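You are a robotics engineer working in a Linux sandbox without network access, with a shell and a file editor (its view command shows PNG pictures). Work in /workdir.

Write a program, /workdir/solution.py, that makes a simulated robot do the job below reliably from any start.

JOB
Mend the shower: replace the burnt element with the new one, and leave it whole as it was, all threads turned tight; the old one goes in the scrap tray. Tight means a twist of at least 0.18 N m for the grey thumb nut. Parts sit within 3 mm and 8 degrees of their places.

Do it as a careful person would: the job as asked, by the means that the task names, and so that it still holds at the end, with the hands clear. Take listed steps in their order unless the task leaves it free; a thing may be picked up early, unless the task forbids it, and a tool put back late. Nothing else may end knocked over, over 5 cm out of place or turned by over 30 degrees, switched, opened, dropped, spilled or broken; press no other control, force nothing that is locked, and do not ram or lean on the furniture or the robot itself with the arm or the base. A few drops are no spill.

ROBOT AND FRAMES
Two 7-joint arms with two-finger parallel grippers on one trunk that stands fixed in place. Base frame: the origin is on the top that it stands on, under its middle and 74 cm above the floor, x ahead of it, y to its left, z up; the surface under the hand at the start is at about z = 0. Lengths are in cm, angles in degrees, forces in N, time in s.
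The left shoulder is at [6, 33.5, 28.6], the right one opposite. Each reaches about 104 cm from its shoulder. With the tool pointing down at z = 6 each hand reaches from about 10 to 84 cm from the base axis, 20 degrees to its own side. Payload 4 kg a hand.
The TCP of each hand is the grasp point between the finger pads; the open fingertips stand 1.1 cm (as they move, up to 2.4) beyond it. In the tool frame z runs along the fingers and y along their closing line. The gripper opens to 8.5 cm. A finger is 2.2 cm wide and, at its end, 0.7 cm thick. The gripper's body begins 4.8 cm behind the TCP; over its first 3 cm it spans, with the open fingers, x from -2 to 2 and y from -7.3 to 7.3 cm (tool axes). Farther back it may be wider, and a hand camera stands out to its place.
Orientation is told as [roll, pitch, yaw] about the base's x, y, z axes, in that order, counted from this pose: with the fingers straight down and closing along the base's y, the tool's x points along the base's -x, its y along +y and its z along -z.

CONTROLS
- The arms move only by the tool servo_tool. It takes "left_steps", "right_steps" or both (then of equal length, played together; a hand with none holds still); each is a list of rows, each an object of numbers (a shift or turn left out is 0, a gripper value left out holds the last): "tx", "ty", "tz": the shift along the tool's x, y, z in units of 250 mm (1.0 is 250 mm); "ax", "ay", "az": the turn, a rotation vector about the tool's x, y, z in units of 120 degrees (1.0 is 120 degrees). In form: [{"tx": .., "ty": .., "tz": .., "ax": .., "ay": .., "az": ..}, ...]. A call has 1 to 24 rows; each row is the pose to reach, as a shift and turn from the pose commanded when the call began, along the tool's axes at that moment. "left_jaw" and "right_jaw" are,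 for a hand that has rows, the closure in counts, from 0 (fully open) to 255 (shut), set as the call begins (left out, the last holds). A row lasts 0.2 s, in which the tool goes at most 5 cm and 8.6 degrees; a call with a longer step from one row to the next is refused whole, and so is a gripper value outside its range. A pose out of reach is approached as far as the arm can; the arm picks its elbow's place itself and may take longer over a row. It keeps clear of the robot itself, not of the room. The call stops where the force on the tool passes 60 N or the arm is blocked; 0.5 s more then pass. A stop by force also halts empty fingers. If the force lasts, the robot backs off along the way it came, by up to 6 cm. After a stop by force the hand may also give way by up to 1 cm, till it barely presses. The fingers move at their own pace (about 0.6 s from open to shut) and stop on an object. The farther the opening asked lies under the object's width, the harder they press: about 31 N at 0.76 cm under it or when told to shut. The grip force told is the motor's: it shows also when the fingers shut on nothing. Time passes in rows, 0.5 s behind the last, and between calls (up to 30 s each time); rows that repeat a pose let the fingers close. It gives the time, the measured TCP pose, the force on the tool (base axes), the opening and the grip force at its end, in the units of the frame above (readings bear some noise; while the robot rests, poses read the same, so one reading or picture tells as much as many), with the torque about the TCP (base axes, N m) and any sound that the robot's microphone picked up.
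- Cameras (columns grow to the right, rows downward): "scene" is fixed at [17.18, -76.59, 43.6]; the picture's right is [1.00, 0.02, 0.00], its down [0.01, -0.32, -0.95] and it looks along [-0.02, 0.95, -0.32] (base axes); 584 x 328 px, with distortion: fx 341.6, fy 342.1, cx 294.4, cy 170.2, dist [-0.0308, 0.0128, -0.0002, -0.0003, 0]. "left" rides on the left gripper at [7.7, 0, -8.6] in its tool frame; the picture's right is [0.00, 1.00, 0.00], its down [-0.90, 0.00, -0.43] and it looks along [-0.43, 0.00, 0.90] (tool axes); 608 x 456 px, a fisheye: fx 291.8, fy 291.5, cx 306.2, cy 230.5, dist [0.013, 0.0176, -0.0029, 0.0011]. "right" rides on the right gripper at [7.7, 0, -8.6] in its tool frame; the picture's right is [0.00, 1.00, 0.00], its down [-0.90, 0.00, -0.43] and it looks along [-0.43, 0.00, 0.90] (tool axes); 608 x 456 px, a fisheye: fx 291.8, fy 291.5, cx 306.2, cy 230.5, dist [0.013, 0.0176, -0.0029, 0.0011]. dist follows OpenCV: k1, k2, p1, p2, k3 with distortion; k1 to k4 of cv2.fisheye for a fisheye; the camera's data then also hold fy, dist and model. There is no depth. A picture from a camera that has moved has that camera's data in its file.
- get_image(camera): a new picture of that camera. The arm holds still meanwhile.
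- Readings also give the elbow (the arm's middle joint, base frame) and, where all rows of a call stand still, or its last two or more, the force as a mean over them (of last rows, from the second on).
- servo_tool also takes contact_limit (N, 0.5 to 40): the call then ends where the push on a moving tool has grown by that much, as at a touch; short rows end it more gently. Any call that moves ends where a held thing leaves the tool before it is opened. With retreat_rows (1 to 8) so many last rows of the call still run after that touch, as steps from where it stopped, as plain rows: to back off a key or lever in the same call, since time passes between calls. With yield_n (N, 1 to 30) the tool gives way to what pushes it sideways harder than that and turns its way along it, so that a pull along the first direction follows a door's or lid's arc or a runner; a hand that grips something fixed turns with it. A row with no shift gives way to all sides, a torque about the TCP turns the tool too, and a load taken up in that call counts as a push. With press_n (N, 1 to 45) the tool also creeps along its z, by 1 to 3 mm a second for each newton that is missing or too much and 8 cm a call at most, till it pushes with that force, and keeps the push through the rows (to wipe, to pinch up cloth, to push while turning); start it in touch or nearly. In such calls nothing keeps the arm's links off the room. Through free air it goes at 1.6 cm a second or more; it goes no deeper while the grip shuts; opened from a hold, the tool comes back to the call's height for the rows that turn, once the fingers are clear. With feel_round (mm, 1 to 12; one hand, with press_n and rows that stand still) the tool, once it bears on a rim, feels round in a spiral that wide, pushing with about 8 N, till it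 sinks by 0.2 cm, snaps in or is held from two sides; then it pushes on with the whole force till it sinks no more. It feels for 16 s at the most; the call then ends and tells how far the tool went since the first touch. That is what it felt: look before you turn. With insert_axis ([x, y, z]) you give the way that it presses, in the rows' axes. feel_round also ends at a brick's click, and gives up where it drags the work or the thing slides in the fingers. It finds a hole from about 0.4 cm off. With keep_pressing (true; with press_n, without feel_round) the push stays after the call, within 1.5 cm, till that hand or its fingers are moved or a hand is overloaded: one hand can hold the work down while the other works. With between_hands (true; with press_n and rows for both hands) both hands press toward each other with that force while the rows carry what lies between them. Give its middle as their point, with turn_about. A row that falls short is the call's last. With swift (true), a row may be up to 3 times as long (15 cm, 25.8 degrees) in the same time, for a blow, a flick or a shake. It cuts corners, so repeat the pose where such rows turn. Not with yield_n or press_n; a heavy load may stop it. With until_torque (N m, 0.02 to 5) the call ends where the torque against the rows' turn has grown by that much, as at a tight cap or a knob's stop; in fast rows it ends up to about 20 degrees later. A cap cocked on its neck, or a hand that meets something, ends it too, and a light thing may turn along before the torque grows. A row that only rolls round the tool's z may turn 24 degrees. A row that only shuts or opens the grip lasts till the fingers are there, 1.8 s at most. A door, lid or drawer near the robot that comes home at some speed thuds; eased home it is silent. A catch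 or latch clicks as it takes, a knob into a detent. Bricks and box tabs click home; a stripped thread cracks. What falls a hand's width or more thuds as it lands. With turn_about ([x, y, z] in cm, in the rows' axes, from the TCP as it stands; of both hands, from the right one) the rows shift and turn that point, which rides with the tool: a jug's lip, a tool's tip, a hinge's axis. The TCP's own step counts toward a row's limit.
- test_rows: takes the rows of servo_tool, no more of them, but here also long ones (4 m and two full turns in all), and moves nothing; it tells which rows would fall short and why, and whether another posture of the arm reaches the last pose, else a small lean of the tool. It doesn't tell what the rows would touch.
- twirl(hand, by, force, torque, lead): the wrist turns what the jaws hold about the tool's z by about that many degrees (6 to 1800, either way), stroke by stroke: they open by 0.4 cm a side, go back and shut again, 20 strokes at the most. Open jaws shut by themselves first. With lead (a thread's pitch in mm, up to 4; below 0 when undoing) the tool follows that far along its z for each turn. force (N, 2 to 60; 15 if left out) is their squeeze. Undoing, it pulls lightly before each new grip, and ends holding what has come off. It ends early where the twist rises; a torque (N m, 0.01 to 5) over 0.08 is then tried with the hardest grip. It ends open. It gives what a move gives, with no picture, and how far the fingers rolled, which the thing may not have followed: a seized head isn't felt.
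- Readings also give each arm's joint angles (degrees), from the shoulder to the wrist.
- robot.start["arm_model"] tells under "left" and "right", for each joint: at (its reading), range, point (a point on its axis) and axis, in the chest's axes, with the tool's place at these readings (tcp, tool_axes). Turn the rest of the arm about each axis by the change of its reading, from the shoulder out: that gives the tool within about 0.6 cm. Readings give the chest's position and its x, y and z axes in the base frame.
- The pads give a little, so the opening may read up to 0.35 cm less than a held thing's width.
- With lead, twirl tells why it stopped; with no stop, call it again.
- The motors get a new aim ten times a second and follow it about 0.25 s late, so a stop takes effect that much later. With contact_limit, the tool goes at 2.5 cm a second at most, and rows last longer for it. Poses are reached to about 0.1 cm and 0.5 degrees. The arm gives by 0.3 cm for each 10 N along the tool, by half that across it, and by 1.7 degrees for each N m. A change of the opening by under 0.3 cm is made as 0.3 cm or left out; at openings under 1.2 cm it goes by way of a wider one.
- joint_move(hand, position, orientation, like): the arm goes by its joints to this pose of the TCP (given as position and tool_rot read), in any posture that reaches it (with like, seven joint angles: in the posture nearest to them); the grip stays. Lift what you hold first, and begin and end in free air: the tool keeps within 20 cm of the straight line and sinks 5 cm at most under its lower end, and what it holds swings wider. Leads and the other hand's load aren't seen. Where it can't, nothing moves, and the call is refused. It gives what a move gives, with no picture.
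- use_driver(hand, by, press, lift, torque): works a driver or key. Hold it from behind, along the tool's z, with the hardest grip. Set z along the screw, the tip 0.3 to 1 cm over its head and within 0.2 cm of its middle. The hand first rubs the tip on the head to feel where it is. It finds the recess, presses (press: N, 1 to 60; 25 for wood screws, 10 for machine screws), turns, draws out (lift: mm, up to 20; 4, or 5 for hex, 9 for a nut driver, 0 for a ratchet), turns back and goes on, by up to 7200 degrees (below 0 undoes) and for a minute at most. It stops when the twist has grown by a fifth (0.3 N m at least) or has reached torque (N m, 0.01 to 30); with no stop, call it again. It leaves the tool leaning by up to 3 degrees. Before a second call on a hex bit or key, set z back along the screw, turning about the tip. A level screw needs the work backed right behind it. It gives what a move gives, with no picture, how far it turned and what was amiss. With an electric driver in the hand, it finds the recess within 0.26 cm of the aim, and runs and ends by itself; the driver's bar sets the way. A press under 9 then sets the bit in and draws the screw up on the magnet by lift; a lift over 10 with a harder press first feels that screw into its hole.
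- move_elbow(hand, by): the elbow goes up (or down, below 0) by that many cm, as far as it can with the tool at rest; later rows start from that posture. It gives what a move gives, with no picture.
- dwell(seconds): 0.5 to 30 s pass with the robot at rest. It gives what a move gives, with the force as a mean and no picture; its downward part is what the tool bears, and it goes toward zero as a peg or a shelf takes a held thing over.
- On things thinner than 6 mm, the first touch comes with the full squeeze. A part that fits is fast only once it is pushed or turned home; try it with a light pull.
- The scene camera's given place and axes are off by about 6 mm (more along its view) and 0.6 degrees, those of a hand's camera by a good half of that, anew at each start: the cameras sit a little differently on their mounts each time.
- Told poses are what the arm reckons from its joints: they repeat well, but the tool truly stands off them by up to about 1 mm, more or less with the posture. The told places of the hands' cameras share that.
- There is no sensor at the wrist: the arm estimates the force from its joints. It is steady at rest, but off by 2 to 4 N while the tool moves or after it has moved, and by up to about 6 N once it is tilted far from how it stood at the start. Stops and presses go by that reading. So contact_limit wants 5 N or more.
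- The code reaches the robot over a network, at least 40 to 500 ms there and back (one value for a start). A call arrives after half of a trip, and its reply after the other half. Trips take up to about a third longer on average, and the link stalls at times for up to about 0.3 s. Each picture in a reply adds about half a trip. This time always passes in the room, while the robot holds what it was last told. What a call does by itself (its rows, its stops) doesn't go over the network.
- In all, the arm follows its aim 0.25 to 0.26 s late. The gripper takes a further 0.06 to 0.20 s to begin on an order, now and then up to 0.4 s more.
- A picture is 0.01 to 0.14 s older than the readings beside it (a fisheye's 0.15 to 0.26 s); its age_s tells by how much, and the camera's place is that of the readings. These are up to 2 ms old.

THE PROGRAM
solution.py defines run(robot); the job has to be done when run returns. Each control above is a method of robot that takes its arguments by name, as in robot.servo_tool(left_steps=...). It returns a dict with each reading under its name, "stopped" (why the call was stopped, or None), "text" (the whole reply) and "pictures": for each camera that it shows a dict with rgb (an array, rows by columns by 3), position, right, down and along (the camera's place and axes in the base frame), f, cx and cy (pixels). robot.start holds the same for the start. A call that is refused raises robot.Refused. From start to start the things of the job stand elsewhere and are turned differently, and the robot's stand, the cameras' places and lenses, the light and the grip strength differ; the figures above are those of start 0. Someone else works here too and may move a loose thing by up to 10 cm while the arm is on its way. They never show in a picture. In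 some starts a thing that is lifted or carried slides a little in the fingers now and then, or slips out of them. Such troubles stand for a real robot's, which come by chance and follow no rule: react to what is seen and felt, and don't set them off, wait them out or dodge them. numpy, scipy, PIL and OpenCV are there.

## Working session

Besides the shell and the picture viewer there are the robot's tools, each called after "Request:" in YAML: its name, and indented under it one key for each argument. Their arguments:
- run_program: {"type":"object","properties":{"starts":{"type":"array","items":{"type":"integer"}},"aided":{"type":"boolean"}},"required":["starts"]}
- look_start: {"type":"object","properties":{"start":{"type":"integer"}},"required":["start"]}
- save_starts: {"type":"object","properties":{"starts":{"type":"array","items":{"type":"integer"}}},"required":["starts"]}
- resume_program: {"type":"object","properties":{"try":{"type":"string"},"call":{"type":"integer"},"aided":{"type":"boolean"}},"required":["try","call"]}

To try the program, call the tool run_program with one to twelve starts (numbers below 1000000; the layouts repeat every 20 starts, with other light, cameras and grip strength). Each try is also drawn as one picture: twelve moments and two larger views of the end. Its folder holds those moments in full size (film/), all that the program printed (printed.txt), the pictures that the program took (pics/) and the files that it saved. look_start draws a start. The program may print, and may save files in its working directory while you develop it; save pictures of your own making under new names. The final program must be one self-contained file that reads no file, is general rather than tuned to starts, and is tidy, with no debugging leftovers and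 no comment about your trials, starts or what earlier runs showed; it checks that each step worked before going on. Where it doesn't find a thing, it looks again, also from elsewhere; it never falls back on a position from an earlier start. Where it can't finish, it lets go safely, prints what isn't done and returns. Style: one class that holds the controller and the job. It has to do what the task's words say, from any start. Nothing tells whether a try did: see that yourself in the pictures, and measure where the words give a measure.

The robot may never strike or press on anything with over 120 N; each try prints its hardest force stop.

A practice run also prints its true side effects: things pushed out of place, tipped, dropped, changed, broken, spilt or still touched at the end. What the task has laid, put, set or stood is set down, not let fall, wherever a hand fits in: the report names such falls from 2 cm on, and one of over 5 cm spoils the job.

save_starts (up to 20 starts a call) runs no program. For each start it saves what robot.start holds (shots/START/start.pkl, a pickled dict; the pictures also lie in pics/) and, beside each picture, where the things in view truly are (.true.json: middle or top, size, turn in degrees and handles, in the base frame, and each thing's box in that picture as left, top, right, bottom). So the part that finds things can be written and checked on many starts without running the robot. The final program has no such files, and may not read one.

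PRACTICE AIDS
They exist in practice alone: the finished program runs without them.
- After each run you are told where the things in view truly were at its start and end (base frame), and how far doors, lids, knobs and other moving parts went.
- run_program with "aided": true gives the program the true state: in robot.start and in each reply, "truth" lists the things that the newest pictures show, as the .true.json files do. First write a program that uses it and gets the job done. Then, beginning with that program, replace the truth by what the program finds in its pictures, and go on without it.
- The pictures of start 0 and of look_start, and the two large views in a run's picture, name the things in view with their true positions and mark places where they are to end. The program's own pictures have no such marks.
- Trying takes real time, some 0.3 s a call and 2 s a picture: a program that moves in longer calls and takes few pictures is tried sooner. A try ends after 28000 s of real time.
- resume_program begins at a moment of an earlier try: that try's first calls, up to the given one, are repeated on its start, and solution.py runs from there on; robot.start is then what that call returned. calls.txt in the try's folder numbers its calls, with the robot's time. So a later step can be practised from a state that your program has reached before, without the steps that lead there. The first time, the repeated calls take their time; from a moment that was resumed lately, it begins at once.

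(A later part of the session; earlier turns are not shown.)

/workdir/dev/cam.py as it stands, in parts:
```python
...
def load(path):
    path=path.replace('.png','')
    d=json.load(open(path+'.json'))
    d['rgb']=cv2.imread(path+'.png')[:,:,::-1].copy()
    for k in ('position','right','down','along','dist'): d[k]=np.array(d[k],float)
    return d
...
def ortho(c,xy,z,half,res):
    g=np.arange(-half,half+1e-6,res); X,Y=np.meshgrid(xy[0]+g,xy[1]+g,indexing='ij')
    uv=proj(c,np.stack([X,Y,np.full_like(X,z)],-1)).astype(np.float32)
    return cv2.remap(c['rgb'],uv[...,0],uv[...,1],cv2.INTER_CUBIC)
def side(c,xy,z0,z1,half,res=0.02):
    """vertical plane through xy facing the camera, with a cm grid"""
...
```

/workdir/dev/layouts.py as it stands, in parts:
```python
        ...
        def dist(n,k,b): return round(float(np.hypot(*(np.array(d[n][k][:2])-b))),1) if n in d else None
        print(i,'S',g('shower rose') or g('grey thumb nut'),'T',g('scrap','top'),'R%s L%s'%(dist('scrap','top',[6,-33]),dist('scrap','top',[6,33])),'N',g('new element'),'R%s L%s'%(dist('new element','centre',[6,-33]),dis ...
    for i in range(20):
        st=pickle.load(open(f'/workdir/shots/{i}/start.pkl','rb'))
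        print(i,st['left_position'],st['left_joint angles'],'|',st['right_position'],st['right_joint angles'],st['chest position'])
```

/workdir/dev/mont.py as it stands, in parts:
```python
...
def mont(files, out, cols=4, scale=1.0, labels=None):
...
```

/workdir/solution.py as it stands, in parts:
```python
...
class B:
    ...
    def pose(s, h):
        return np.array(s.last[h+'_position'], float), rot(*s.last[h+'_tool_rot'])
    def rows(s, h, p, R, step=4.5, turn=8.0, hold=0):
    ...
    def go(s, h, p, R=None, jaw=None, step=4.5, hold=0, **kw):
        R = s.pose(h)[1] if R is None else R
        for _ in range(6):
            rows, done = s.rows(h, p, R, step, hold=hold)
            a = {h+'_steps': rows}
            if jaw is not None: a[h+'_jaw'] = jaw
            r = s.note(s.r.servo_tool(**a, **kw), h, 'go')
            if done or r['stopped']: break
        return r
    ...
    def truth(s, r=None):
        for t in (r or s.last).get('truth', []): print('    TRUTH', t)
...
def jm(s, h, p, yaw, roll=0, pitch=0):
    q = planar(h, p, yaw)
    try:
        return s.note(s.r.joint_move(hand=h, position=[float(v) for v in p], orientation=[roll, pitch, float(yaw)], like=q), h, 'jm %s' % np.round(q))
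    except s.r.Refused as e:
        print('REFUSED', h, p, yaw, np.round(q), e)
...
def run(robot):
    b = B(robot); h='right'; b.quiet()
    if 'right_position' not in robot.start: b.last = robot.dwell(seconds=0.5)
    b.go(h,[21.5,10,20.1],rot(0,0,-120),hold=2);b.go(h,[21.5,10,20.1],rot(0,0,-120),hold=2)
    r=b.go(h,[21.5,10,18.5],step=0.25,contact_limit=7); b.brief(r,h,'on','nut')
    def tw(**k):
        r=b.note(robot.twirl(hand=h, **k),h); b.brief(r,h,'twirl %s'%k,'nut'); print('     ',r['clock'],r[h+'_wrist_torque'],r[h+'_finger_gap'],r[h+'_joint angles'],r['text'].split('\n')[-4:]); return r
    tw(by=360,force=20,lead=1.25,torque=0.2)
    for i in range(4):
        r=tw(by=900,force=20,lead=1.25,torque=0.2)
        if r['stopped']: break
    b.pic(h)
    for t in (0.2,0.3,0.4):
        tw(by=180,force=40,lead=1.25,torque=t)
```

View /tmp/a.png

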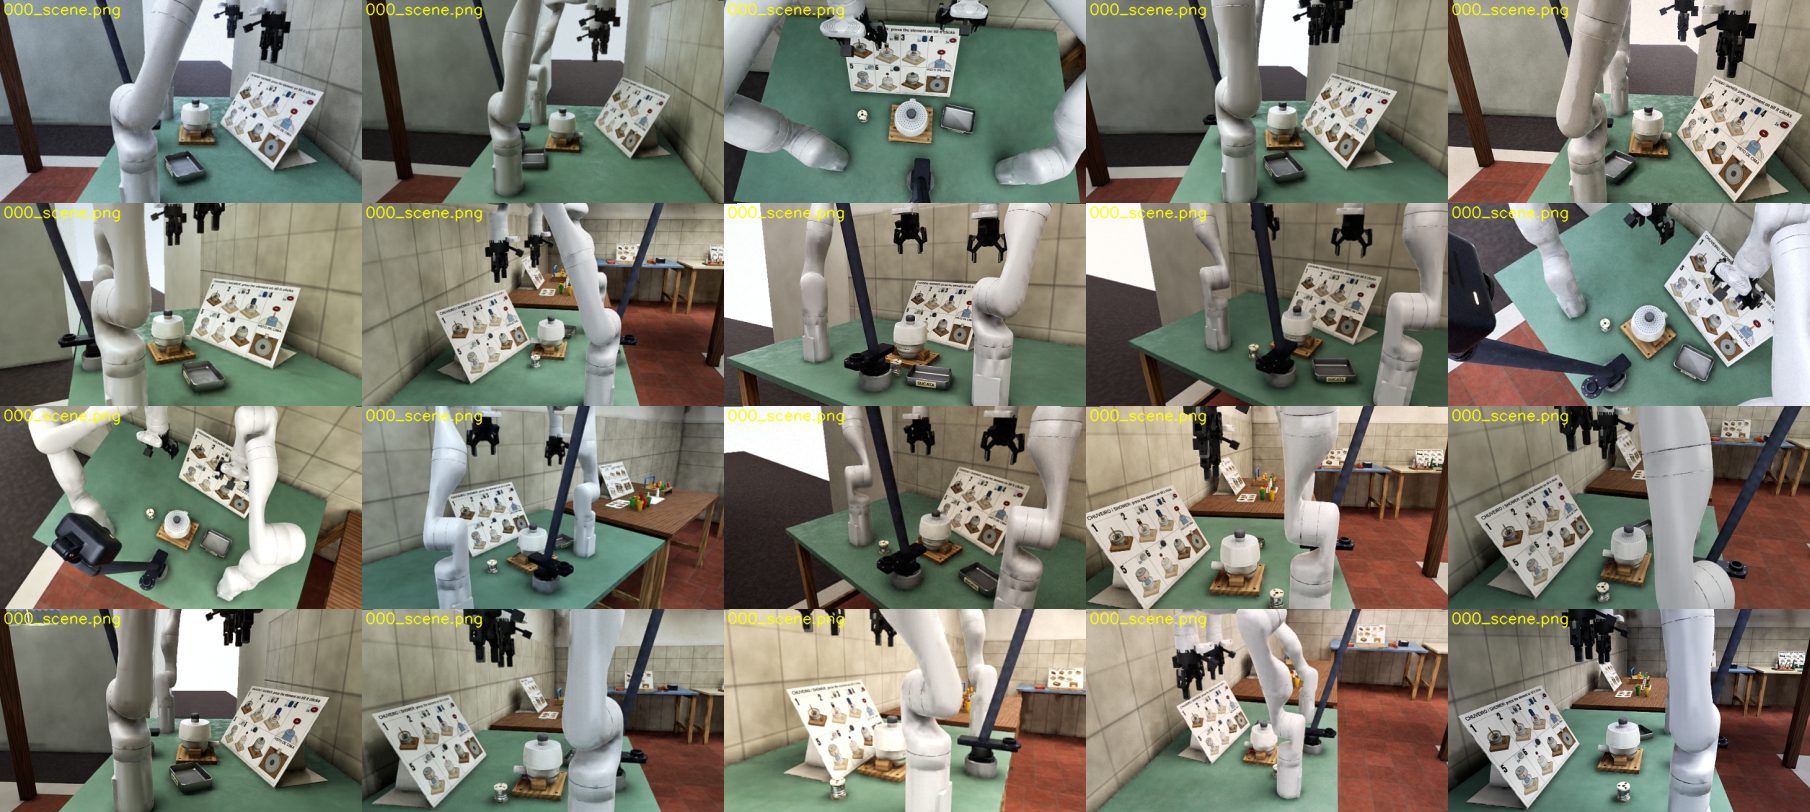

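```bash
cd /workdir; cat > /tmp/m.py <<'E'
import sys; sys.path.insert(0,'dev')
from cam import *; from mont import mont
def grid(im,xy,half,res,st=2):
    im=im[:,:,::-1].copy()
    for v in range(-int(half),int(half)+1):
        if v%st: continue
        k=int((v+half)/res); cv2.line(im,(k,0),(k,im.shape[0]),(255,0,255),1); cv2.line(im,(0,k),(im.shape[1],k),(255,0,255),1)
        cv2.putText(im,str(v),(k+1,28),0,0.4,(0,0,255),1); cv2.putText(im,str(v),(1,k-1),0,0.4,(0,0,255),1)
    return im
ims=[];lab=[]
for f,xy,z in [('runs/007_start0/pics/127_left',(0,0),9),('runs/004_start0/pics/032_right',(0,0),9),('runs/007_start0/pics/124_left',(0,0),9),('runs/002_start0/pics/011_right',(21.5,10),1.5),('runs/002_start0/pics/019_left',(21.5,10),1.5)]:
    c=load(f); print(c['position']); ims.append(grid(ortho(c,xy,z,14,0.05),xy,14,0.05)); lab.append(f[-9:]+' z%s'%z)
c=load('shots/13/pics/000_scene'); 
c=load('runs/004_start0/pics/053_left'); print(c['position']); ims.append(side(c,(0,0),-1,20,14,0.05)); lab.append('side mast')
mont(ims,'/tmp/a.png',3,1.0,lab)
E
python /tmp/m.py
```

```text
[21.61 17.7  28.68]
[22.86  2.53 32.43]
[21.58 34.03 33.19]
[17.42  9.86 40.67]
[14.37 30.   33.63]
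[22.15 37.38 19.74]
```

View /tmp/a.png

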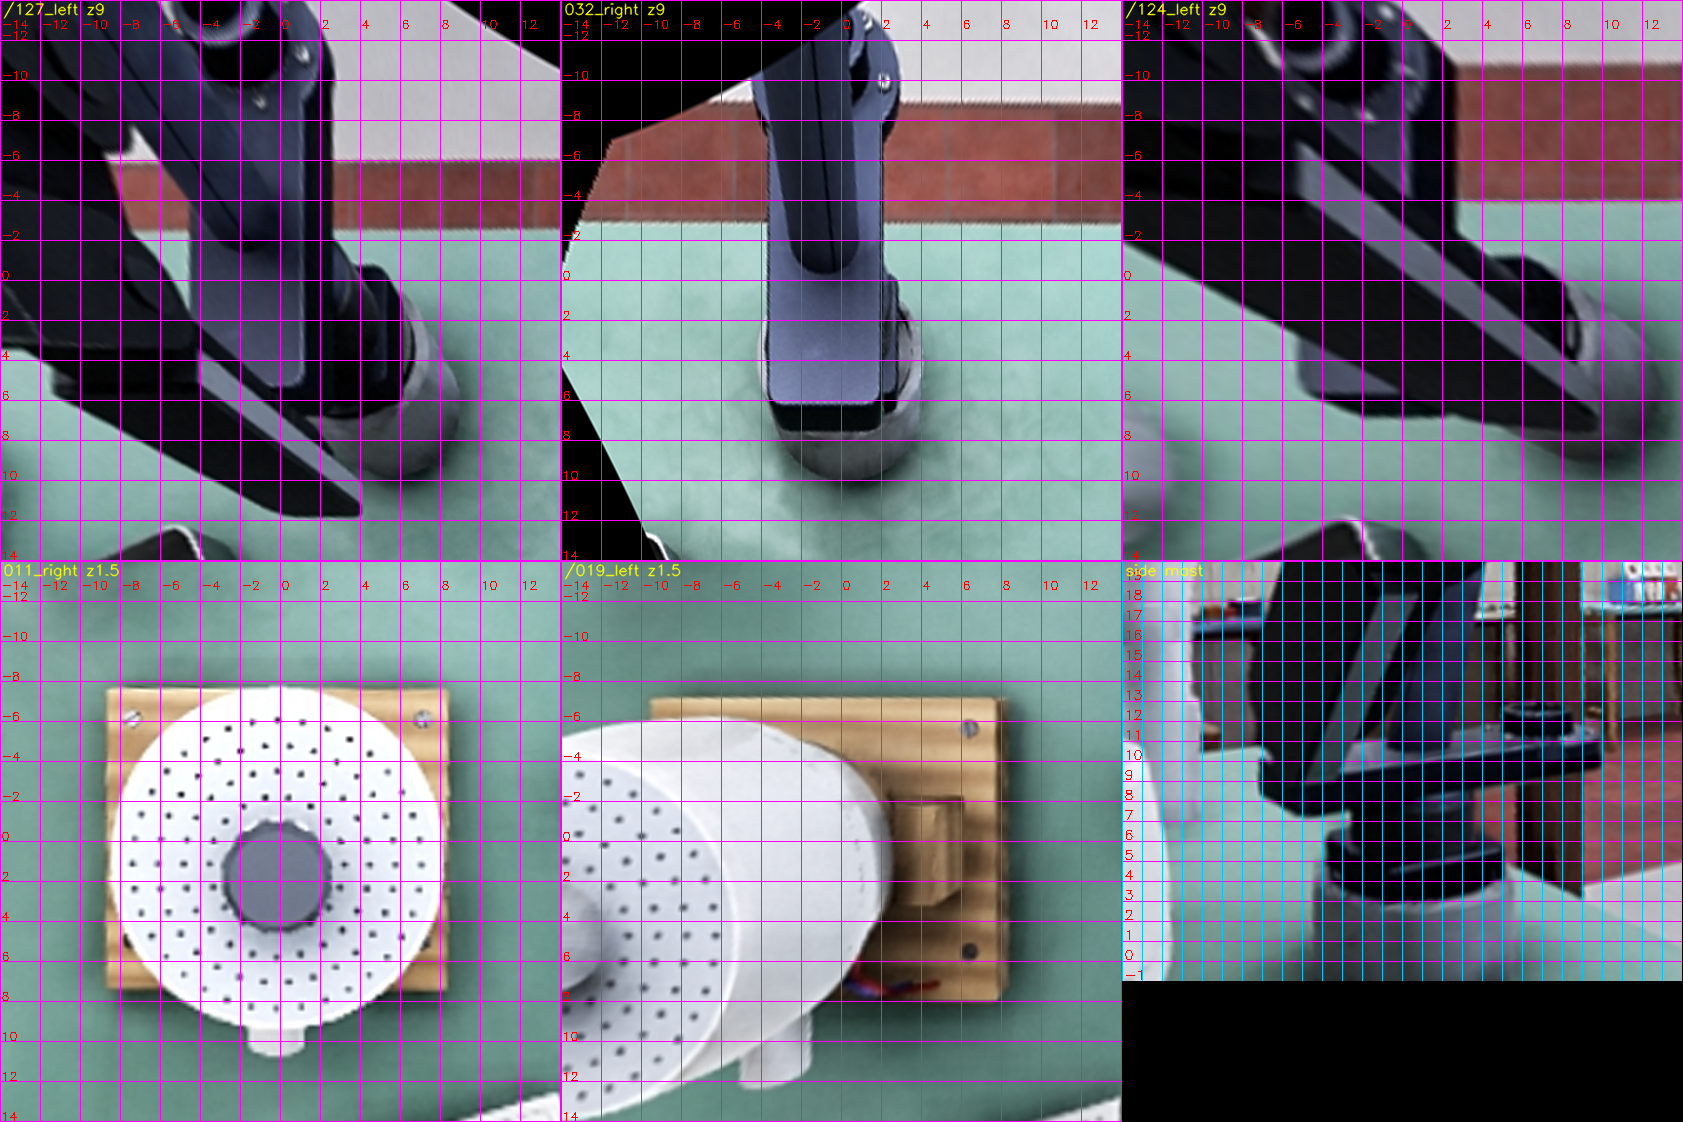

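```bash
cd /workdir; cat > dev/v1.py <<'E'
from collections import namedtuple
import pickle, time
import cv2
import numpy as np
from scipy.spatial.transform import Rotation as Rot
np.set_printoptions(precision=2, suppress=True, linewidth=200)

UP = np.array([0.0, 0.0, 1.0])
DOWN = np.diag([-1.0, 1.0, -1.0])
Pose = namedtuple('Pose', 'p R')
Part = namedtuple('Part', 'name radius height width grip seat touch')
NUT = Part('grey thumb nut', 1.7, 1.9, 3.4, 2.6, 15.6, 16.8)
ROSE = Part('shower rose', 6.3, 6.3, 3.2, 7.45, 9.3, 12.1)
CHAMBER = Part('blue heating chamber', 2.7, 6.4, 5.4, 5.2, 7.4, 11.6)
OLD = Part('burnt element', 1.9, 4.4, 3.8, 4.8, 7.8, 16.8)
NEW = Part('new element', 1.9, 4.4, 3.8, 4.8, 7.8, 16.8)
ROD_TIP = 16.8


def turn(axis, degrees):
    return Rot.from_euler(axis, degrees, degrees=True).as_matrix()


def pointing(yaw, lean=0.0):
    return turn('yz', [lean, yaw]) @ DOWN


def compose(a, b):
    return Pose(a.p + a.R @ b.p, a.R @ b.R)


def inverse(a):
    return Pose(-a.R.T @ a.p, a.R.T)


def wrap(degrees, period=360.0):
    return (degrees + period / 2) % period - period / 2


def yaw_of(R):
    return np.degrees(np.arctan2(-R[0, 1], R[1, 1]))


def standing(xy, z=0.0, yaw=0.0):
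    return Pose(np.array([xy[0], xy[1], z], float), turn('z', yaw))


def tip_reach(gap):
    return np.sqrt(5.75 ** 2 - (gap / 2 - 0.55) ** 2) - 3.3


class Job:
    def __init__(self, robot):
        self.robot = robot
        self.state = robot.start
        self.truth = {}
        self.note_truth(robot.start)
        self.log = []
        self.load = None
        self.lying = {}
        self.stack = 17.5
        chest = np.array(robot.start['chest position'])
        self.shoulder = {}
        for hand in ('left', 'right'):
            model = robot.start['arm_model'][hand]
            self.shoulder[hand] = chest + [*model['point'][0][:2], 0.0]
        self.upper, self.fore, self.hand = 42.08, 31.43, 30.95

    # ---- dev
    def note_truth(self, reply):
        for t in reply.get('truth', []):
            self.truth[t['name']] = t
        self.seen = {t['name']: t for t in reply.get('truth', [])}

    def say(self, tag, part=None):
        s = self.state
        t = self.seen.get(part.name) if part else None
        print('%7.1f' % s['clock'], tag, s['right_position'], s['right_tool_rot'], 'F', s['right_ft_force'], 'gap', s['right_finger_gap'],
              'J', np.round(s['right_joint angles']).astype(int).tolist(), s.get('heard') or '', s['stopped'] or '',
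              'UNREACHED' if 'out of reach' in s['text'] else '', (t['centre'], t['tilt'], t['yaw']) if t else '')

    def true_pose(self, part):
        t = self.truth[part.name]
        if t['tilt'] > 10:
            raise RuntimeError('%s tilted %s' % (part.name, t))
        return standing(t['centre'][:2], t['foot_top_z'][0], t['yaw'] - 90)

    def picture(self, tag, camera='right'):
        reply = self.robot.get_image(camera=camera)
        self.note_truth(reply)
        pic = dict(reply['pictures'][camera])
        self.log.append(dict(tag=tag, camera=camera, cam={k: v for k, v in pic.items() if k != 'rgb'}, truth=reply.get('truth'),
                             state={k: v for k, v in self.state.items() if k.startswith('right') or k == 'clock'}))
        pickle.dump(self.log, open('log.pkl', 'wb'))
        return pic

    # ---- arm
    def tool(self, hand='right'):
        return Pose(np.array(self.state[hand + '_position']), turn('xyz', self.state[hand + '_tool_rot']) @ DOWN)

    def call(self, name, **arguments):
        self.state = getattr(self.robot, name)(**arguments)
        self.note_truth(self.state)
        if self.state['stopped'] or self.state.get('heard') or 'out of reach' in self.state['text']:
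            self.say('   ! ' + name, self.load and self.load[0])
        return self.state

    def posture(self, pose, hand='right'):
        side = 1 if hand == 'right' else -1
        wrist = pose.p - self.hand * pose.R[:, 2] - self.shoulder[hand]
        bend = (wrist @ wrist - self.upper ** 2 - self.fore ** 2) / (2 * self.upper * self.fore)
        elbow = np.arccos(np.clip(bend, -1, 1))
        lift = np.arctan2(np.hypot(*wrist[:2]), wrist[2]) - np.arctan2(self.fore * np.sin(elbow), self.upper + self.fore * np.cos(elbow))
        swing, lift, elbow = np.degrees([np.arctan2(wrist[1], wrist[0]), lift, elbow])
        a, b, c = Rot.from_matrix(turn('yz', [lift + elbow, swing]).T @ pose.R @ turn('z', 180)).as_euler('ZYZ', degrees=True)
        return np.array([side * swing, lift, 0.0, elbow, -side * a, b, -side * c])

    def reaches(self, pose):
        q = self.posture(pose)
        return 18 < q[3] < 141 and abs(q[4]) < 80 and 12 < q[5] < 114 and abs(q[6]) < 150

    def rows_to(self, poses, hand='right'):
        back = inverse(self.tool(hand))
        rows = []
        for pose in poses:
            step = compose(back, pose)
            values = [*step.p / 25, *Rot.from_matrix(step.R).as_rotvec(degrees=True) / 120]
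            rows.append(dict(zip(('tx', 'ty', 'tz', 'ax', 'ay', 'az'), map(float, values))))
        return rows

    def move(self, goal, step=3.5, hand='right', **options):
        start = self.tool(hand)
        q0, q1 = self.posture(start, hand), self.posture(goal, hand)
        side = 1 if hand == 'right' else -1
        expected = side * (q1[0] - q0[0] + q1[6] - q0[6])
        spin = expected + wrap(yaw_of(goal.R) - yaw_of(start.R) - expected)
        lean = Rot.from_matrix(start.R.T @ turn('z', -spin) @ goal.R).as_rotvec()
        length = max(np.linalg.norm(goal.p - start.p) / step, (abs(spin) + np.degrees(np.linalg.norm(lean))) / 7.5)
        count = max(1, int(np.ceil(length)))
        paces = np.array([0.5] + [1.0] * (count - 1) + [0.5]) if step > 1 else np.ones(count)
        shares = np.cumsum(paces) / paces.sum()
        poses = [Pose(start.p + s * (goal.p - start.p), turn('z', s * spin) @ start.R @ Rot.from_rotvec(s * lean).as_matrix()) for s in shares]
        for chunk in np.array_split(np.arange(len(poses)), -(-len(poses) // 22)):
            if self.call('servo_tool', **{hand + '_steps': self.rows_to([poses[i] for i in chunk], hand)}, **options)['stopped']:
                return False
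        return True

    def shift(self, by, **options):
        now = self.tool()
        return self.move(Pose(now.p + by, now.R), **options)

    def settle(self, goal):
        for _ in range(4):
            self.move(goal)
            if np.linalg.norm((self.tool().p - goal.p)[:2]) < 0.04:
                break

    def swing(self, goal, hand='right'):
        try:
            self.call('joint_move', hand=hand, position=goal.p.tolist(), like=self.posture(goal, hand).tolist(),
                      orientation=Rot.from_matrix(goal.R @ DOWN).as_euler('xyz', degrees=True).tolist())
            return True
        except self.robot.Refused as e:
            print('REFUSED', goal.p, e)
            return False

    def jaws(self, gap):
        self.call('servo_tool', right_steps=[{}], right_jaw=int(np.clip(round(255 * (1 - gap / 8.5)), 0, 255)))

    # ---- room
    def obstacles(self, skip=None):
        boxes = [(*self.shoulder[h][:2], 0, 0, 0, 6.0, 0, 45) for h in ('left', 'right')]
        boxes += [(0, 0, 0, 0, 0, 5.0, 0, 8), (-1.5, 0, 0, 8.8, 2.9, 0, 7.5, 10.6), (-3, 0, 0, 2, 0, 2.2, 0, 60)]
        x, y = self.rod
        boxes += [(x, y, 0, 7.5, 8.5, 0, 0, 1.6), (x, y, 0, 0, 0, 6.4, 0, min(self.stack, 14.3)), (x, y, 0, 0, 0, 1.7, 0, 17.5), (x + 7, y, 0, 2, 1.2, 0, 0, 8)]
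        t = self.truth['scrap']
        c, s = np.cos(np.radians(t['yaw'])), np.sin(np.radians(t['yaw']))
        for u, v, hu, hv in ((6.35, 0, 0.15, 5), (-6.35, 0, 0.15, 5), (0, 4.85, 6.5, 0.15), (0, -4.85, 6.5, 0.15)):
            boxes.append((t['top'][0] + c * u - s * v, t['top'][1] + s * u + c * v, t['yaw'], hu, hv, 0, 0, 3.0))
        t = self.truth['leaflet']
        boxes.append((*t['centre'][:2], t['yaw'], 21, 9.65, 0, 0, 26.5))
        boxes += [(*pose.p[:2], 0, 0, 0, part.radius, 0, part.height) for part, pose in self.lying.items() if part is not skip]
        return np.array(boxes, float)

    @staticmethod
    def distance(points, boxes):
        d = points[:, None, :2] - boxes[:, :2]
        c, s = np.cos(np.radians(boxes[:, 2])), np.sin(np.radians(boxes[:, 2]))
        u, v = abs(c * d[..., 0] + s * d[..., 1]) - boxes[:, 3], abs(c * d[..., 1] - s * d[..., 0]) - boxes[:, 4]
        out = np.hypot(np.maximum(u, 0), np.maximum(v, 0)) + np.minimum(np.maximum(u, v), 0) - boxes[:, 5]
        up = np.maximum(points[:, 2:] - boxes[:, 7], boxes[:, 6] - points[:, 2:])
        return (np.hypot(np.maximum(out, 0), np.maximum(up, 0)) + np.minimum(np.maximum(out, up), 0)).min(1)

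    def clearance(self, pose, gap, boxes):
        g = gap / 2
        half = [(0, g + 0.3, tip_reach(gap) - 0.9, 1.0), (0, g + 0.7, -0.8, 1.3), (0, g + 1.4, -3.2, 1.7), (0, 5.2, -6.4, 2.1), (0, 2.5, -6.6, 2.1)]
        balls = np.array(half + [(x, -y, z, r) for x, y, z, r in half] + [(0, 0, -11.5, 4.0), (7.9, 0, -9.8, 2.6), (-3.5, 0, -11, 2.3), (0, 0, -16, 4.6),
                                                                         (4.5, 0, -17, 4.0), (0, 0, -23, 4.8), (0, 0, -31, 6.0)])
        return (self.distance(pose.p + balls[:, :3] @ pose.R.T, boxes) - balls[:, 3]).min()

    def above(self, pose, z):
        out = Pose(np.array([*pose.p[:2], z]), pose.R)
        inward = np.array([*(self.shoulder['right'] - pose.p)[:2], 0.0])
        for _ in range(30):
            if self.posture(out)[3] > 22:
                break
            out = Pose(out.p + inward / np.linalg.norm(inward), out.R)
        return out

    def travel(self, goal):
        now = self.tool()
        hang = self.load[0].grip if self.load else 2.5
        line = now.p + np.linspace(0, 1, 20)[:, None] * (goal.p - now.p)
        boxes = self.obstacles()
        boxes = boxes[boxes[:, 7] < 40]
        z = min(now.p[2], goal.p[2])
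        radius = max(self.load[0].radius if self.load else 0, 5.0)
        while z < 36:
            line[:, 2] = z - hang
            low = line[:, None, :].repeat(1, 1)[:, 0]
            flat = boxes[boxes[:, 7] > z - hang - 2.0].copy()
            flat[:, 6], flat[:, 7] = -1, 99
            if not len(flat) or self.distance(low, flat).min() > radius + 2:
                break
            z += 1
        if z > now.p[2] + 0.3:
            self.move(self.above(now, z))
        if z > goal.p[2] + 0.3:
            self.move(self.above(goal, z))
        self.move(goal)

    def best(self, options, gap, boxes):
        ranked = []
        for cost, pose in options:
            path = [Pose(pose.p - d * pose.R[:, 2], pose.R) for d in (0, 4, 9)]
            if all(self.reaches(p) for p in path):
                room = min(self.clearance(p, gap, boxes) for p in path)
                ranked.append((cost + abs(self.posture(pose)[6]) / 200 - min(room, 3.0) - 2 * min(room, 1.0), room, pose))
        ranked.sort(key=lambda r: r[0])
        print('   best', [(round(c, 2), round(r, 1), round(yaw_of(p.R)), round(np.degrees(np.arccos(-p.R[2, 2].clip(-1, 1))))) for c, r, p in ranked[:4]])
        return [pose for _, _, pose in ranked]

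    def grip_pose(self, part, pose, R):
        return Pose(pose.p + (part.grip - 1.2) * UP - 1.2 * R[:, 2], R)

    def natural_yaw(self, xy):
        d = np.array(xy[:2]) - self.shoulder['right'][:2]
        return np.degrees(np.arctan2(d[1], d[0])) - 180

    # ---- steps
    def close_on(self, part, pose):
        self.jaws(0)
        self.say('closed', part)
        if abs(self.state['right_finger_gap'] - part.width) > 0.5:
            raise RuntimeError('no grip on ' + part.name)
        self.load = (part, compose(inverse(self.tool()), self.true_pose(part)))
        self.lying.pop(part, None)

    def check_hold(self, tag):
        part = self.load[0]
        self.picture(tag + ' ' + part.name)
        self.say(tag, part)
        if abs(self.state['right_finger_gap'] - part.width) > 0.5:
            self.call('dwell', seconds=2)
            self.picture('lost ' + part.name)
            self.picture('lost scene', 'scene')
            now = self.tool()
            self.jaws(8.5)
            self.move(self.above(now, 34))
            self.picture('lost high')
            print(self.truth)
            raise RuntimeError('lost ' + part.name)
        t = self.truth[part.name]
        centre = compose(inverse(self.tool()), Pose(np.array(t['centre']), np.eye(3))).p
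        old = self.load[1]
        was = old.p + old.R[:, 2] * (t['size'][2] / 2)
        print('      in hand: centre', centre, 'change', centre - was, 'tilt', t['tilt'])
        if np.linalg.norm(centre - was) > 0.2:
            self.load = (part, Pose(old.p + centre - was, old.R))

    def pick(self, part):
        gap = part.width + 1.8
        for attempt in range(4):
            pose = self.lying[part]
            options = [(abs(lean) / 8, self.grip_pose(part, pose, pointing(yaw, lean))) for yaw in range(0, 360, 15) for lean in ((0,) if part is NUT else (0, -6, 6, -12, 12, -20, 20, -28, 28))]
            grip = self.best(options, gap, self.obstacles(part))[0]
            self.jaws(gap)
            self.travel(Pose(grip.p - 12 * grip.R[:, 2], grip.R))
            self.picture('hover ' + part.name)
            self.lying[part] = self.true_pose(part)
            if np.linalg.norm(self.lying[part].p - pose.p) > 1:
                print('MOVED', part.name, pose.p, self.lying[part].p)
                continue
            grip = self.grip_pose(part, self.lying[part], grip.R)
            self.move(Pose(grip.p - 4 * grip.R[:, 2], grip.R))
            self.picture('near ' + part.name)
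            self.lying[part] = self.true_pose(part)
            if np.linalg.norm(self.lying[part].p - pose.p) > 1:
                print('MOVED late', part.name, pose.p, self.lying[part].p)
                continue
            grip = self.grip_pose(part, self.lying[part], grip.R)
            self.move(grip, step=1.2)
            self.close_on(part, self.lying[part])
            self.check_hold('gripped')
            self.shift(-8 * grip.R[:, 2])
            return
        raise RuntimeError('cannot pick ' + part.name)

    def parking(self, part):
        boxes = self.obstacles()
        flat = boxes.copy()
        flat[:, 6], flat[:, 7] = -1, 99
        xs, ys = np.meshgrid(np.arange(0, 60, 1.5), np.arange(-52, 52, 1.5))
        spots = np.stack([xs.ravel(), ys.ravel(), np.ones(xs.size)], 1)
        room = self.distance(spots, flat) - max(part.radius, 4)
        tall = self.distance(spots, flat[boxes[:, 7] > 12])
        reach = np.linalg.norm((spots - self.shoulder['right'])[:, :2], axis=1)
        tray = np.linalg.norm(spots[:, :2] - self.truth['scrap']['top'][:2], axis=1)
        score = np.minimum(room, 6) + 0.5 * np.minimum(tall, 13) - 0.05 * np.linalg.norm(spots[:, :2] - self.rod, axis=1) - 99 * ((reach < 28) | (reach > 64) | (tray < 8) | (spots[:, 0] < 8))
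        k = score.argmax()
        print('   parking', part.name, spots[k], room[k], tall[k])
        return spots[k, :2]

    def set_down(self, part):
        spot = self.parking(part)
        options = [(0, compose(standing(spot, 0, yaw), inverse(self.load[1]))) for yaw in range(0, 360, 15)]
        goal = self.best(options, part.width + 1.8, self.obstacles())[0]
        self.travel(Pose(goal.p + 4 * UP, goal.R))
        self.check_hold('over table')
        self.move(Pose(goal.p + 1.2 * UP, goal.R))
        self.shift(-2.2 * UP, step=0.3, contact_limit=6)
        self.say('down', part)
        self.jaws(part.width + 1.8)
        self.load = None
        self.shift(9 * UP)
        self.picture('parked ' + part.name)
        self.say('parked', part)
        self.lying[part] = self.true_pose(part)

    def take_off(self, part):
        grip = Pose(np.array([*self.rod, part.seat + part.grip]), pointing(self.natural_yaw(self.rod)))
        self.jaws(part.width + 1.8)
        self.travel(Pose(np.array([*self.rod, 24.0]), grip.R))
        self.picture('on rod ' + part.name)
        self.move(Pose(grip.p + 2.5 * UP, grip.R))
        self.settle(Pose(grip.p + 2.5 * UP, grip.R))
        self.move(grip, step=0.8)
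        if part is NUT:
            self.picture('at nut')
            for _ in range(6):
                self.call('twirl', hand='right', by=-720, force=40, lead=-1.25)
                self.say('twirl', part)
                if self.state['stopped']:
                    break
            self.load = (part, compose(inverse(self.tool()), self.true_pose(part)))
        else:
            self.close_on(part, None)
        self.check_hold('gripped on rod')
        rise = ROD_TIP + 1.5 - compose(self.tool(), self.load[1]).p[2]
        self.shift(min(rise, 2) * UP, step=0.5)
        if rise > 2:
            self.shift((rise - 2) * UP, step=1.5)
        self.stack = part.seat
        self.check_hold('lifted')

    def scrap(self):
        for attempt in range(3):
            t = self.truth['scrap']
            options = []
            for u, v in ((0, 0), (3, 0), (-3, 0), (0, 1.5), (0, -1.5), (3, 1.5), (3, -1.5), (-3, 1.5), (-3, -1.5)):
                spot = np.array(t['top']) + turn('z', t['yaw']) @ [u, v, 0]
                for yaw in range(0, 360, 15):
                    for lean in (0, -8, 8, -16, 16, -24, 24):
                        R = pointing(yaw, lean)
                        foot = spot + OLD.radius * abs(np.sin(np.radians(lean))) * UP
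                        options.append((abs(lean) / 8 + np.hypot(u, v) / 10, Pose(foot - R @ self.load[1].p, R)))
            goal = self.best(options, OLD.width + 1.0, self.obstacles())[0]
            self.travel(Pose(goal.p + 10 * UP, goal.R))
            self.check_hold('over tray')
            if np.linalg.norm(np.array(t['top']) - self.truth['scrap']['top']) < 0.5:
                break
            print('MOVED tray', t, self.truth['scrap'])
        self.move(Pose(goal.p + 1.2 * UP, goal.R))
        self.shift(-2.2 * UP, step=0.3, contact_limit=6)
        self.say('down', OLD)
        self.jaws(OLD.width + 1.0)
        self.load = None
        self.shift(12 * UP)
        self.picture('scrapped')
        self.say('scrapped', OLD)

    def put_on(self, part):
        yaws = [180 + 120 * k for k in range(3)] if part is NEW else range(0, 360, 15) if part is NUT else [180]
        poses = [(compose(standing(self.rod, part.touch + 1, yaw), inverse(self.load[1])), yaw) for yaw in yaws]
        yaw = min(poses, key=lambda py: abs(self.posture(py[0])[6]))[1]
        at = lambda z, off=(0, 0): compose(standing(self.rod + off, z, yaw), inverse(self.load[1]))
        self.travel(at(ROD_TIP + 2.0))
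        self.check_hold('over rod')
        for off in [(0, 0)] + [(0.13 * np.cos(a), 0.13 * np.sin(a)) for a in np.arange(6) * np.pi / 3] + [(0.25 * np.cos(a), 0.25 * np.sin(a)) for a in np.arange(10) * np.pi / 5]:
            self.move(at(part.touch + 0.7, off), step=1.5)
            self.settle(at(part.touch + 0.7, off))
            self.say('aim', part)
            self.shift(-2.2 * UP, step=0.25, contact_limit=8)
            sunk = part.touch - compose(self.tool(), self.load[1]).p[2]
            self.say('sunk %.2f' % sunk, part)
            if sunk > (0.22 if part is NUT else 0.9):
                break
        else:
            raise RuntimeError('no hole')
        if part is NUT:
            self.picture('nut started')
            self.call('twirl', hand='right', by=360, force=20, lead=1.25, torque=0.2)
            for _ in range(6):
                self.say('twirl', part)
                if self.state['stopped']:
                    break
                self.call('twirl', hand='right', by=720, force=20, lead=1.25, torque=0.2)
            self.call('twirl', hand='right', by=180, force=40, lead=1.25, torque=0.3)
            self.say('tight', part)
        else:
            for _ in range(4):
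                left = compose(self.tool(), self.load[1]).p[2] - part.seat
                self.shift(-(left + 1.0) * UP, step=0.5, contact_limit=10)
                self.say('seat', part)
                if compose(self.tool(), self.load[1]).p[2] - part.seat < 0.4:
                    break
            if part is NEW:
                self.shift(-2.0 * UP, step=0.2, contact_limit=26)
                self.say('press', part)
            self.picture('seated ' + part.name)
            self.jaws(part.width + 1.8)
        self.load = None
        self.stack = part.seat + part.height
        self.move(Pose(np.array([*self.rod, 24.0]), self.tool().R))
        self.picture('fitted ' + part.name)
        self.say('fitted', part)

    def run(self):
        self.swing(Pose(np.array([17.0, 62, 40]), pointing(180)), 'left')
        now = self.tool()
        if now.p[2] < 37:
            self.move(self.above(now, 38))
        self.swing(Pose(np.array([27.0, -2, 40]), pointing(0)))
        self.picture('survey')
        self.rod = np.array(self.truth[ROSE.name]['centre'][:2])
        for p, yaw in (((32, -28, 40), -40), ((32, 20, 38), 0)):
            self.move(Pose(np.array(p, float), pointing(yaw)))
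            self.picture('survey')
        self.lying[NEW] = self.true_pose(NEW)
        y0 = self.natural_yaw(self.rod)
        for dyaw, lean, dx, dy, z in ((120, 0, 5, 0, 26), (60, 0, 4, 5, 26), (0, 0, 7, 0, 27), (-60, 0, 4, -5, 26), (-120, 0, 3, 0, 23), (-60, -15, 2, 0, 25), (0, 12, 5, 0, 27), (0, 0, 0, 0, 21)):
            R = pointing(y0 + dyaw, lean)
            p = np.array([*self.rod, 14.2]) - R @ [dx, dy, z - 14.2]
            self.move(Pose(p, R))
            self.say('calib')
            self.picture('calib')
        self.take_off(NUT)
        self.set_down(NUT)
        for part in (ROSE, CHAMBER):
            self.take_off(part)
            self.set_down(part)
        self.take_off(OLD)
        self.scrap()
        self.travel(Pose(np.array([*self.rod, 24.0]), pointing(y0)))
        self.picture('bare seat')
        for part in (NEW, CHAMBER, ROSE, NUT):
            self.pick(part)
            self.put_on(part)
        self.move(self.above(self.tool(), 38))
        self.picture('end')


def run(robot):
    try:
        Job(robot).run()
    except RuntimeError as e:
        print('FAILED', e)
E
cp dev/v1.py solution.py; python -c "import solution"
```

```text
(no output)
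```

Request:
run_program:
  starts: [1,2]
  aided: true

```text
start 1: the program ran to its end; ended at 300 s after 60 calls; force stops 0; side effects: none; picture: runs/014_start1/film.png
truly, at the start (base frame, cm): shower rose middle [21.5, 5.0, 12.4], turned -90.0 degrees; new element middle [25.1, 20.2, 2.2], turned -37.0 degrees; grey thumb nut middle [21.5, 5.0, 16.5], turned -90.0 degrees; scrap top [10.9, -13.5, 0.4], turned -81.0 degrees; leaflet middle [53.2, 16.6, 13.3], turned -72.0 degrees
truly, at the end (base frame, cm): shower rose middle [21.5, 5.0, 12.4], turned -90.0 degrees; new element middle [25.1, 20.2, 2.2], turned -37.0 degrees; grey thumb nut middle [22.6, 0.4, 15.2], turned 148.0 degrees; scrap top [10.9, -13.5, 0.4], turned -81.0 degrees; scrap tray middle [10.9, -13.5, 1.5], turned -81.0 degrees; leaflet middle [53.2, 16.6, 13.3], turned -72.0 degrees
 np.float64(6.7), -150, 1), (np.float64(-4.91), np.float64(6.6), -120, 1), (np.float64(-4.89), np.float64(6.6), -165, 1)]
  283.0    ! servo_tool [22.8, 0.47, 22.81] [-0.3, -1.0, 134.3] F [1.4, -1.2, 1.3] gap 3.28 J [24, 78, -125, 105, 67, 118, 175]   UNREACHED ([22.7, 0.5, 21.1], 2, 150.0)
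  283.9    ! servo_tool [22.69, 0.39, 22.7] [-0.4, -1.0, 134.8] F [1.1, -1.7, 1.2] gap 3.28 J [24, 78, -125, 106, 67, 118, 175]   UNREACHED ([22.6, 0.5, 21.0], 2, 150.0)
  283.9 over table [22.69, 0.39, 22.7] [-0.4, -1.0, 134.8] F [1.1, -1.7, 1.2] gap 3.28 J [24, 78, -125, 106, 67, 118, 175]   UNREACHED ([22.7, 0.5, 21.0], 2, 150.0)
      in hand: centre [-0.04 -0.07  1.7 ] change [ 0.07 -0.11 -0.13] tilt 2
  285.2    ! servo_tool [22.62, 0.3, 22.58] [-0.3, -1.0, 134.8] F [1.1, -2.5, 0.4] gap 3.28 J [24, 78, -125, 106, 67, 117, 175]   UNREACHED ([22.6, 0.4, 20.8], 2, 150.0)
  287.5 down [22.7, 0.28, 20.36] [-0.3, -1.0, 134.8] F [0.5, -0.9, 1.3] gap 3.28 J [23, 79, -122, 108, 68, 115, 175]    ([22.6, 0.4, 18.6], 2, 150.0)
  289.8    ! servo_tool [22.46, 0.23, 23.84] [-0.5, -1.1, 134.8] F [1.8, -0.8, 0.9] gap 5.2 J [24, 76, -125, 105, 65, 117, 175]   UNREACHED 
  289.8 parked [22.46, 0.23, 23.84] [-0.5, -1.1, 134.8] F [1.8, -0.8, 0.9] gap 5.2 J [24, 76, -125, 105, 65, 117, 175]   UNREACHED ([22.6, 0.4, 15.2], 0, 148.0)
  292.5    ! servo_tool [22.38, 0.21, 23.86] [-0.5, -1.0, 134.8] F [2.2, -1.6, 1.2] gap 4.88 J [24, 76, -125, 105, 65, 117, 175]   UNREACHED 
  293.7    ! servo_tool [22.3, 0.21, 23.76] [-0.5, -1.0, 135.3] F [2.2, -0.9, 1.1] gap 4.88 J [24, 76, -125, 105, 65, 117, 176]   UNREACHED 
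  294.6    ! servo_tool [22.17, 0.19, 23.74] [-0.9, -0.7, 135.8] F [2.0, -0.9, 0.8] gap 4.88 J [24, 76, -125, 105, 65, 117, 176]   UNREACHED 
  295.6    ! servo_tool [22.09, 0.17, 23.65] [-0.9, -0.7, 135.8] F [2.1, -0.6, 1.1] gap 4.88 J [24, 76, -125, 106, 65, 117, 175]   UNREACHED 
  296.5    ! servo_tool [22.01, 0.17, 23.63] [-1.2, -1.1, 136.3] F [2.0, -0.6, 1.1] gap 4.88 J [24, 76, -125, 106, 65, 117, 176]   UNREACHED 
  297.4    ! servo_tool [21.92, 0.16, 23.63] [-1.2, -1.1, 136.3] F [1.4, -0.1, 1.0] gap 4.88 J [24, 76, -125, 106, 65, 117, 175]   UNREACHED 
  298.3    ! servo_tool [21.83, 0.16, 23.56] [-1.2, -1.1, 136.8] F [1.6, -0.2, 0.4] gap 4.88 J [24, 76, -125, 106, 65, 117, 176]   UNREACHED 
  299.6 closed [21.84, 0.16, 23.57] [-1.2, -1.1, 136.8] F [1.6, -0.2, 0.4] gap 0.0 J [24, 76, -125, 106, 65, 117, 176]    ([21.5, 5.0, 12.4], 0, -90.0)
FAILED no grip on shower rose

start 2: the program ran to its end; ended at 292 s after 50 calls; force stops 0; side effects: none; picture: runs/014_start2/film.png
truly, at the start (base frame, cm): shower rose middle [21.5, 5.0, 12.4], turned -90.0 degrees; new element middle [23.4, 24.6, 2.2], turned 102.0 degrees; grey thumb nut middle [21.5, 5.0, 16.5], turned -90.0 degrees; scrap top [25.2, -13.7, 0.4], turned -99.0 degrees; leaflet middle [44.4, 10.7, 13.3], turned -90.0 degrees; scrap tray middle [25.2, -13.7, 1.5], turned -99.0 degrees
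truly, at the end (base frame, cm): shower rose middle [21.5, 5.0, 12.4], turned -90.0 degrees; new element middle [23.4, 24.6, 2.2], turned 102.0 degrees; grey thumb nut middle [33.2, -7.0, 1.0], turned -175.0 degrees; scrap top [25.2, -13.9, 0.4], turned -99.0 degrees; leaflet middle [44.4, 10.7, 13.3], turned -90.0 degrees; scrap tray middle [25.2, -13.9, 1.5], turned -99.0 degrees
, 19.48] [1.2, -0.4, 106.8] F [0.4, 1.7, -2.0] gap 3.29 J [21, 53, -88, 101, 52, 81, 169]  it has come off its thread and is still held  ([21.6, 5.0, 17.8], 2, 122.0)
  279.2 gripped on rod [21.6, 4.97, 19.48] [1.2, -0.4, 106.8] F [0.4, 1.7, -2.0] gap 3.29 J [21, 53, -88, 101, 52, 81, 169]  it has come off its thread and is still held  ([21.6, 5.0, 17.8], 2, 122.0)
      in hand: centre [-0.02 -0.04  1.68] change [-0.    0.   -0.15] tilt 2
  281.1 lifted [21.62, 4.92, 21.13] [1.1, -0.3, 106.8] F [-0.3, 0.7, -2.0] gap 3.29 J [20, 51, -89, 99, 51, 83, 170]    ([21.6, 5.0, 19.4], 2, 122.0)
      in hand: centre [-0.07 -0.04  1.73] change [-0.06  0.01 -0.1 ] tilt 2
   parking grey thumb nut [ 39.  -23.5   1. ] 6.214268444696627 13.200000000000003
   best [(np.float64(-4.97), np.float64(5.7), -165, 1), (np.float64(-4.95), np.float64(6.2), -150, 1), (np.float64(-4.9), np.float64(5.6), 180, 1), (np.float64(-4.88), np.float64(4.6), -135, 1)]
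  284.6    ! servo_tool [24.68, -0.24, 31.64] [1.0, -0.4, 122.6] F [0.2, 0.1, -0.8] gap 3.29 J [19, 64, -122, 92, 58, 118, 175]   UNREACHED ([24.6, -0.2, 29.9], 2, 138.0)
  285.6    ! servo_tool [24.65, -0.53, 31.31] [0.9, -0.4, 123.1] F [0.1, 0.0, -1.7] gap 3.29 J [19, 64, -123, 93, 58, 117, 175]   UNREACHED ([24.6, -0.5, 29.6], 2, 138.0)
  285.6 over table [24.65, -0.53, 31.31] [0.9, -0.4, 123.1] F [0.1, 0.0, -1.7] gap 3.29 J [19, 64, -123, 93, 58, 117, 175]   UNREACHED ([24.6, -0.5, 29.6], 2, 138.0)
      in hand: centre [-0.04 -0.    1.71] change [-0.02  0.05 -0.12] tilt 2
  286.9    ! servo_tool [24.67, -0.81, 31.01] [0.9, -0.4, 123.6] F [-0.2, 2.8, -0.7] gap 3.29 J [19, 65, -123, 94, 58, 117, 176]   UNREACHED ([24.6, -0.7, 29.3], 2, 139.0)
  289.2 down [24.74, -0.85, 28.79] [0.7, -0.7, 123.6] F [-0.1, 2.4, 0.7] gap 3.29 J [18, 66, -121, 97, 59, 114, 175]    ([24.7, -0.8, 27.1], 2, 139.0)
  290.4    ! servo_tool [24.72, -0.83, 28.79] [0.7, -0.7, 123.6] F [-0.3, 2.5, 0.9] gap 5.21 J [18, 66, -121, 97, 59, 114, 175] thud, thud   ([32.6, -7.1, 3.5], 159, -140.0)
  291.6    ! servo_tool [24.58, -0.84, 31.44] [0.7, -0.7, 123.6] F [-0.9, 0.8, -1.1] gap 5.21 J [19, 65, -124, 94, 58, 117, 175]   UNREACHED 
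  291.6 parked [24.58, -0.84, 31.44] [0.7, -0.7, 123.6] F [-0.9, 0.8, -1.1] gap 5.21 J [19, 65, -124, 94, 58, 117, 175]   UNREACHED ([33.2, -7.0, 1.0], 180, -175.0)
FAILED grey thumb nut tilted {'name': 'grey thumb nut', 'centre': [33.2, -7.0, 1.0], 'size': [3.4, 3.4, 1.9], 'yaw': -175.0, 'tilt': 180, 'foot_top_z': [0.0, 1.9]}
```

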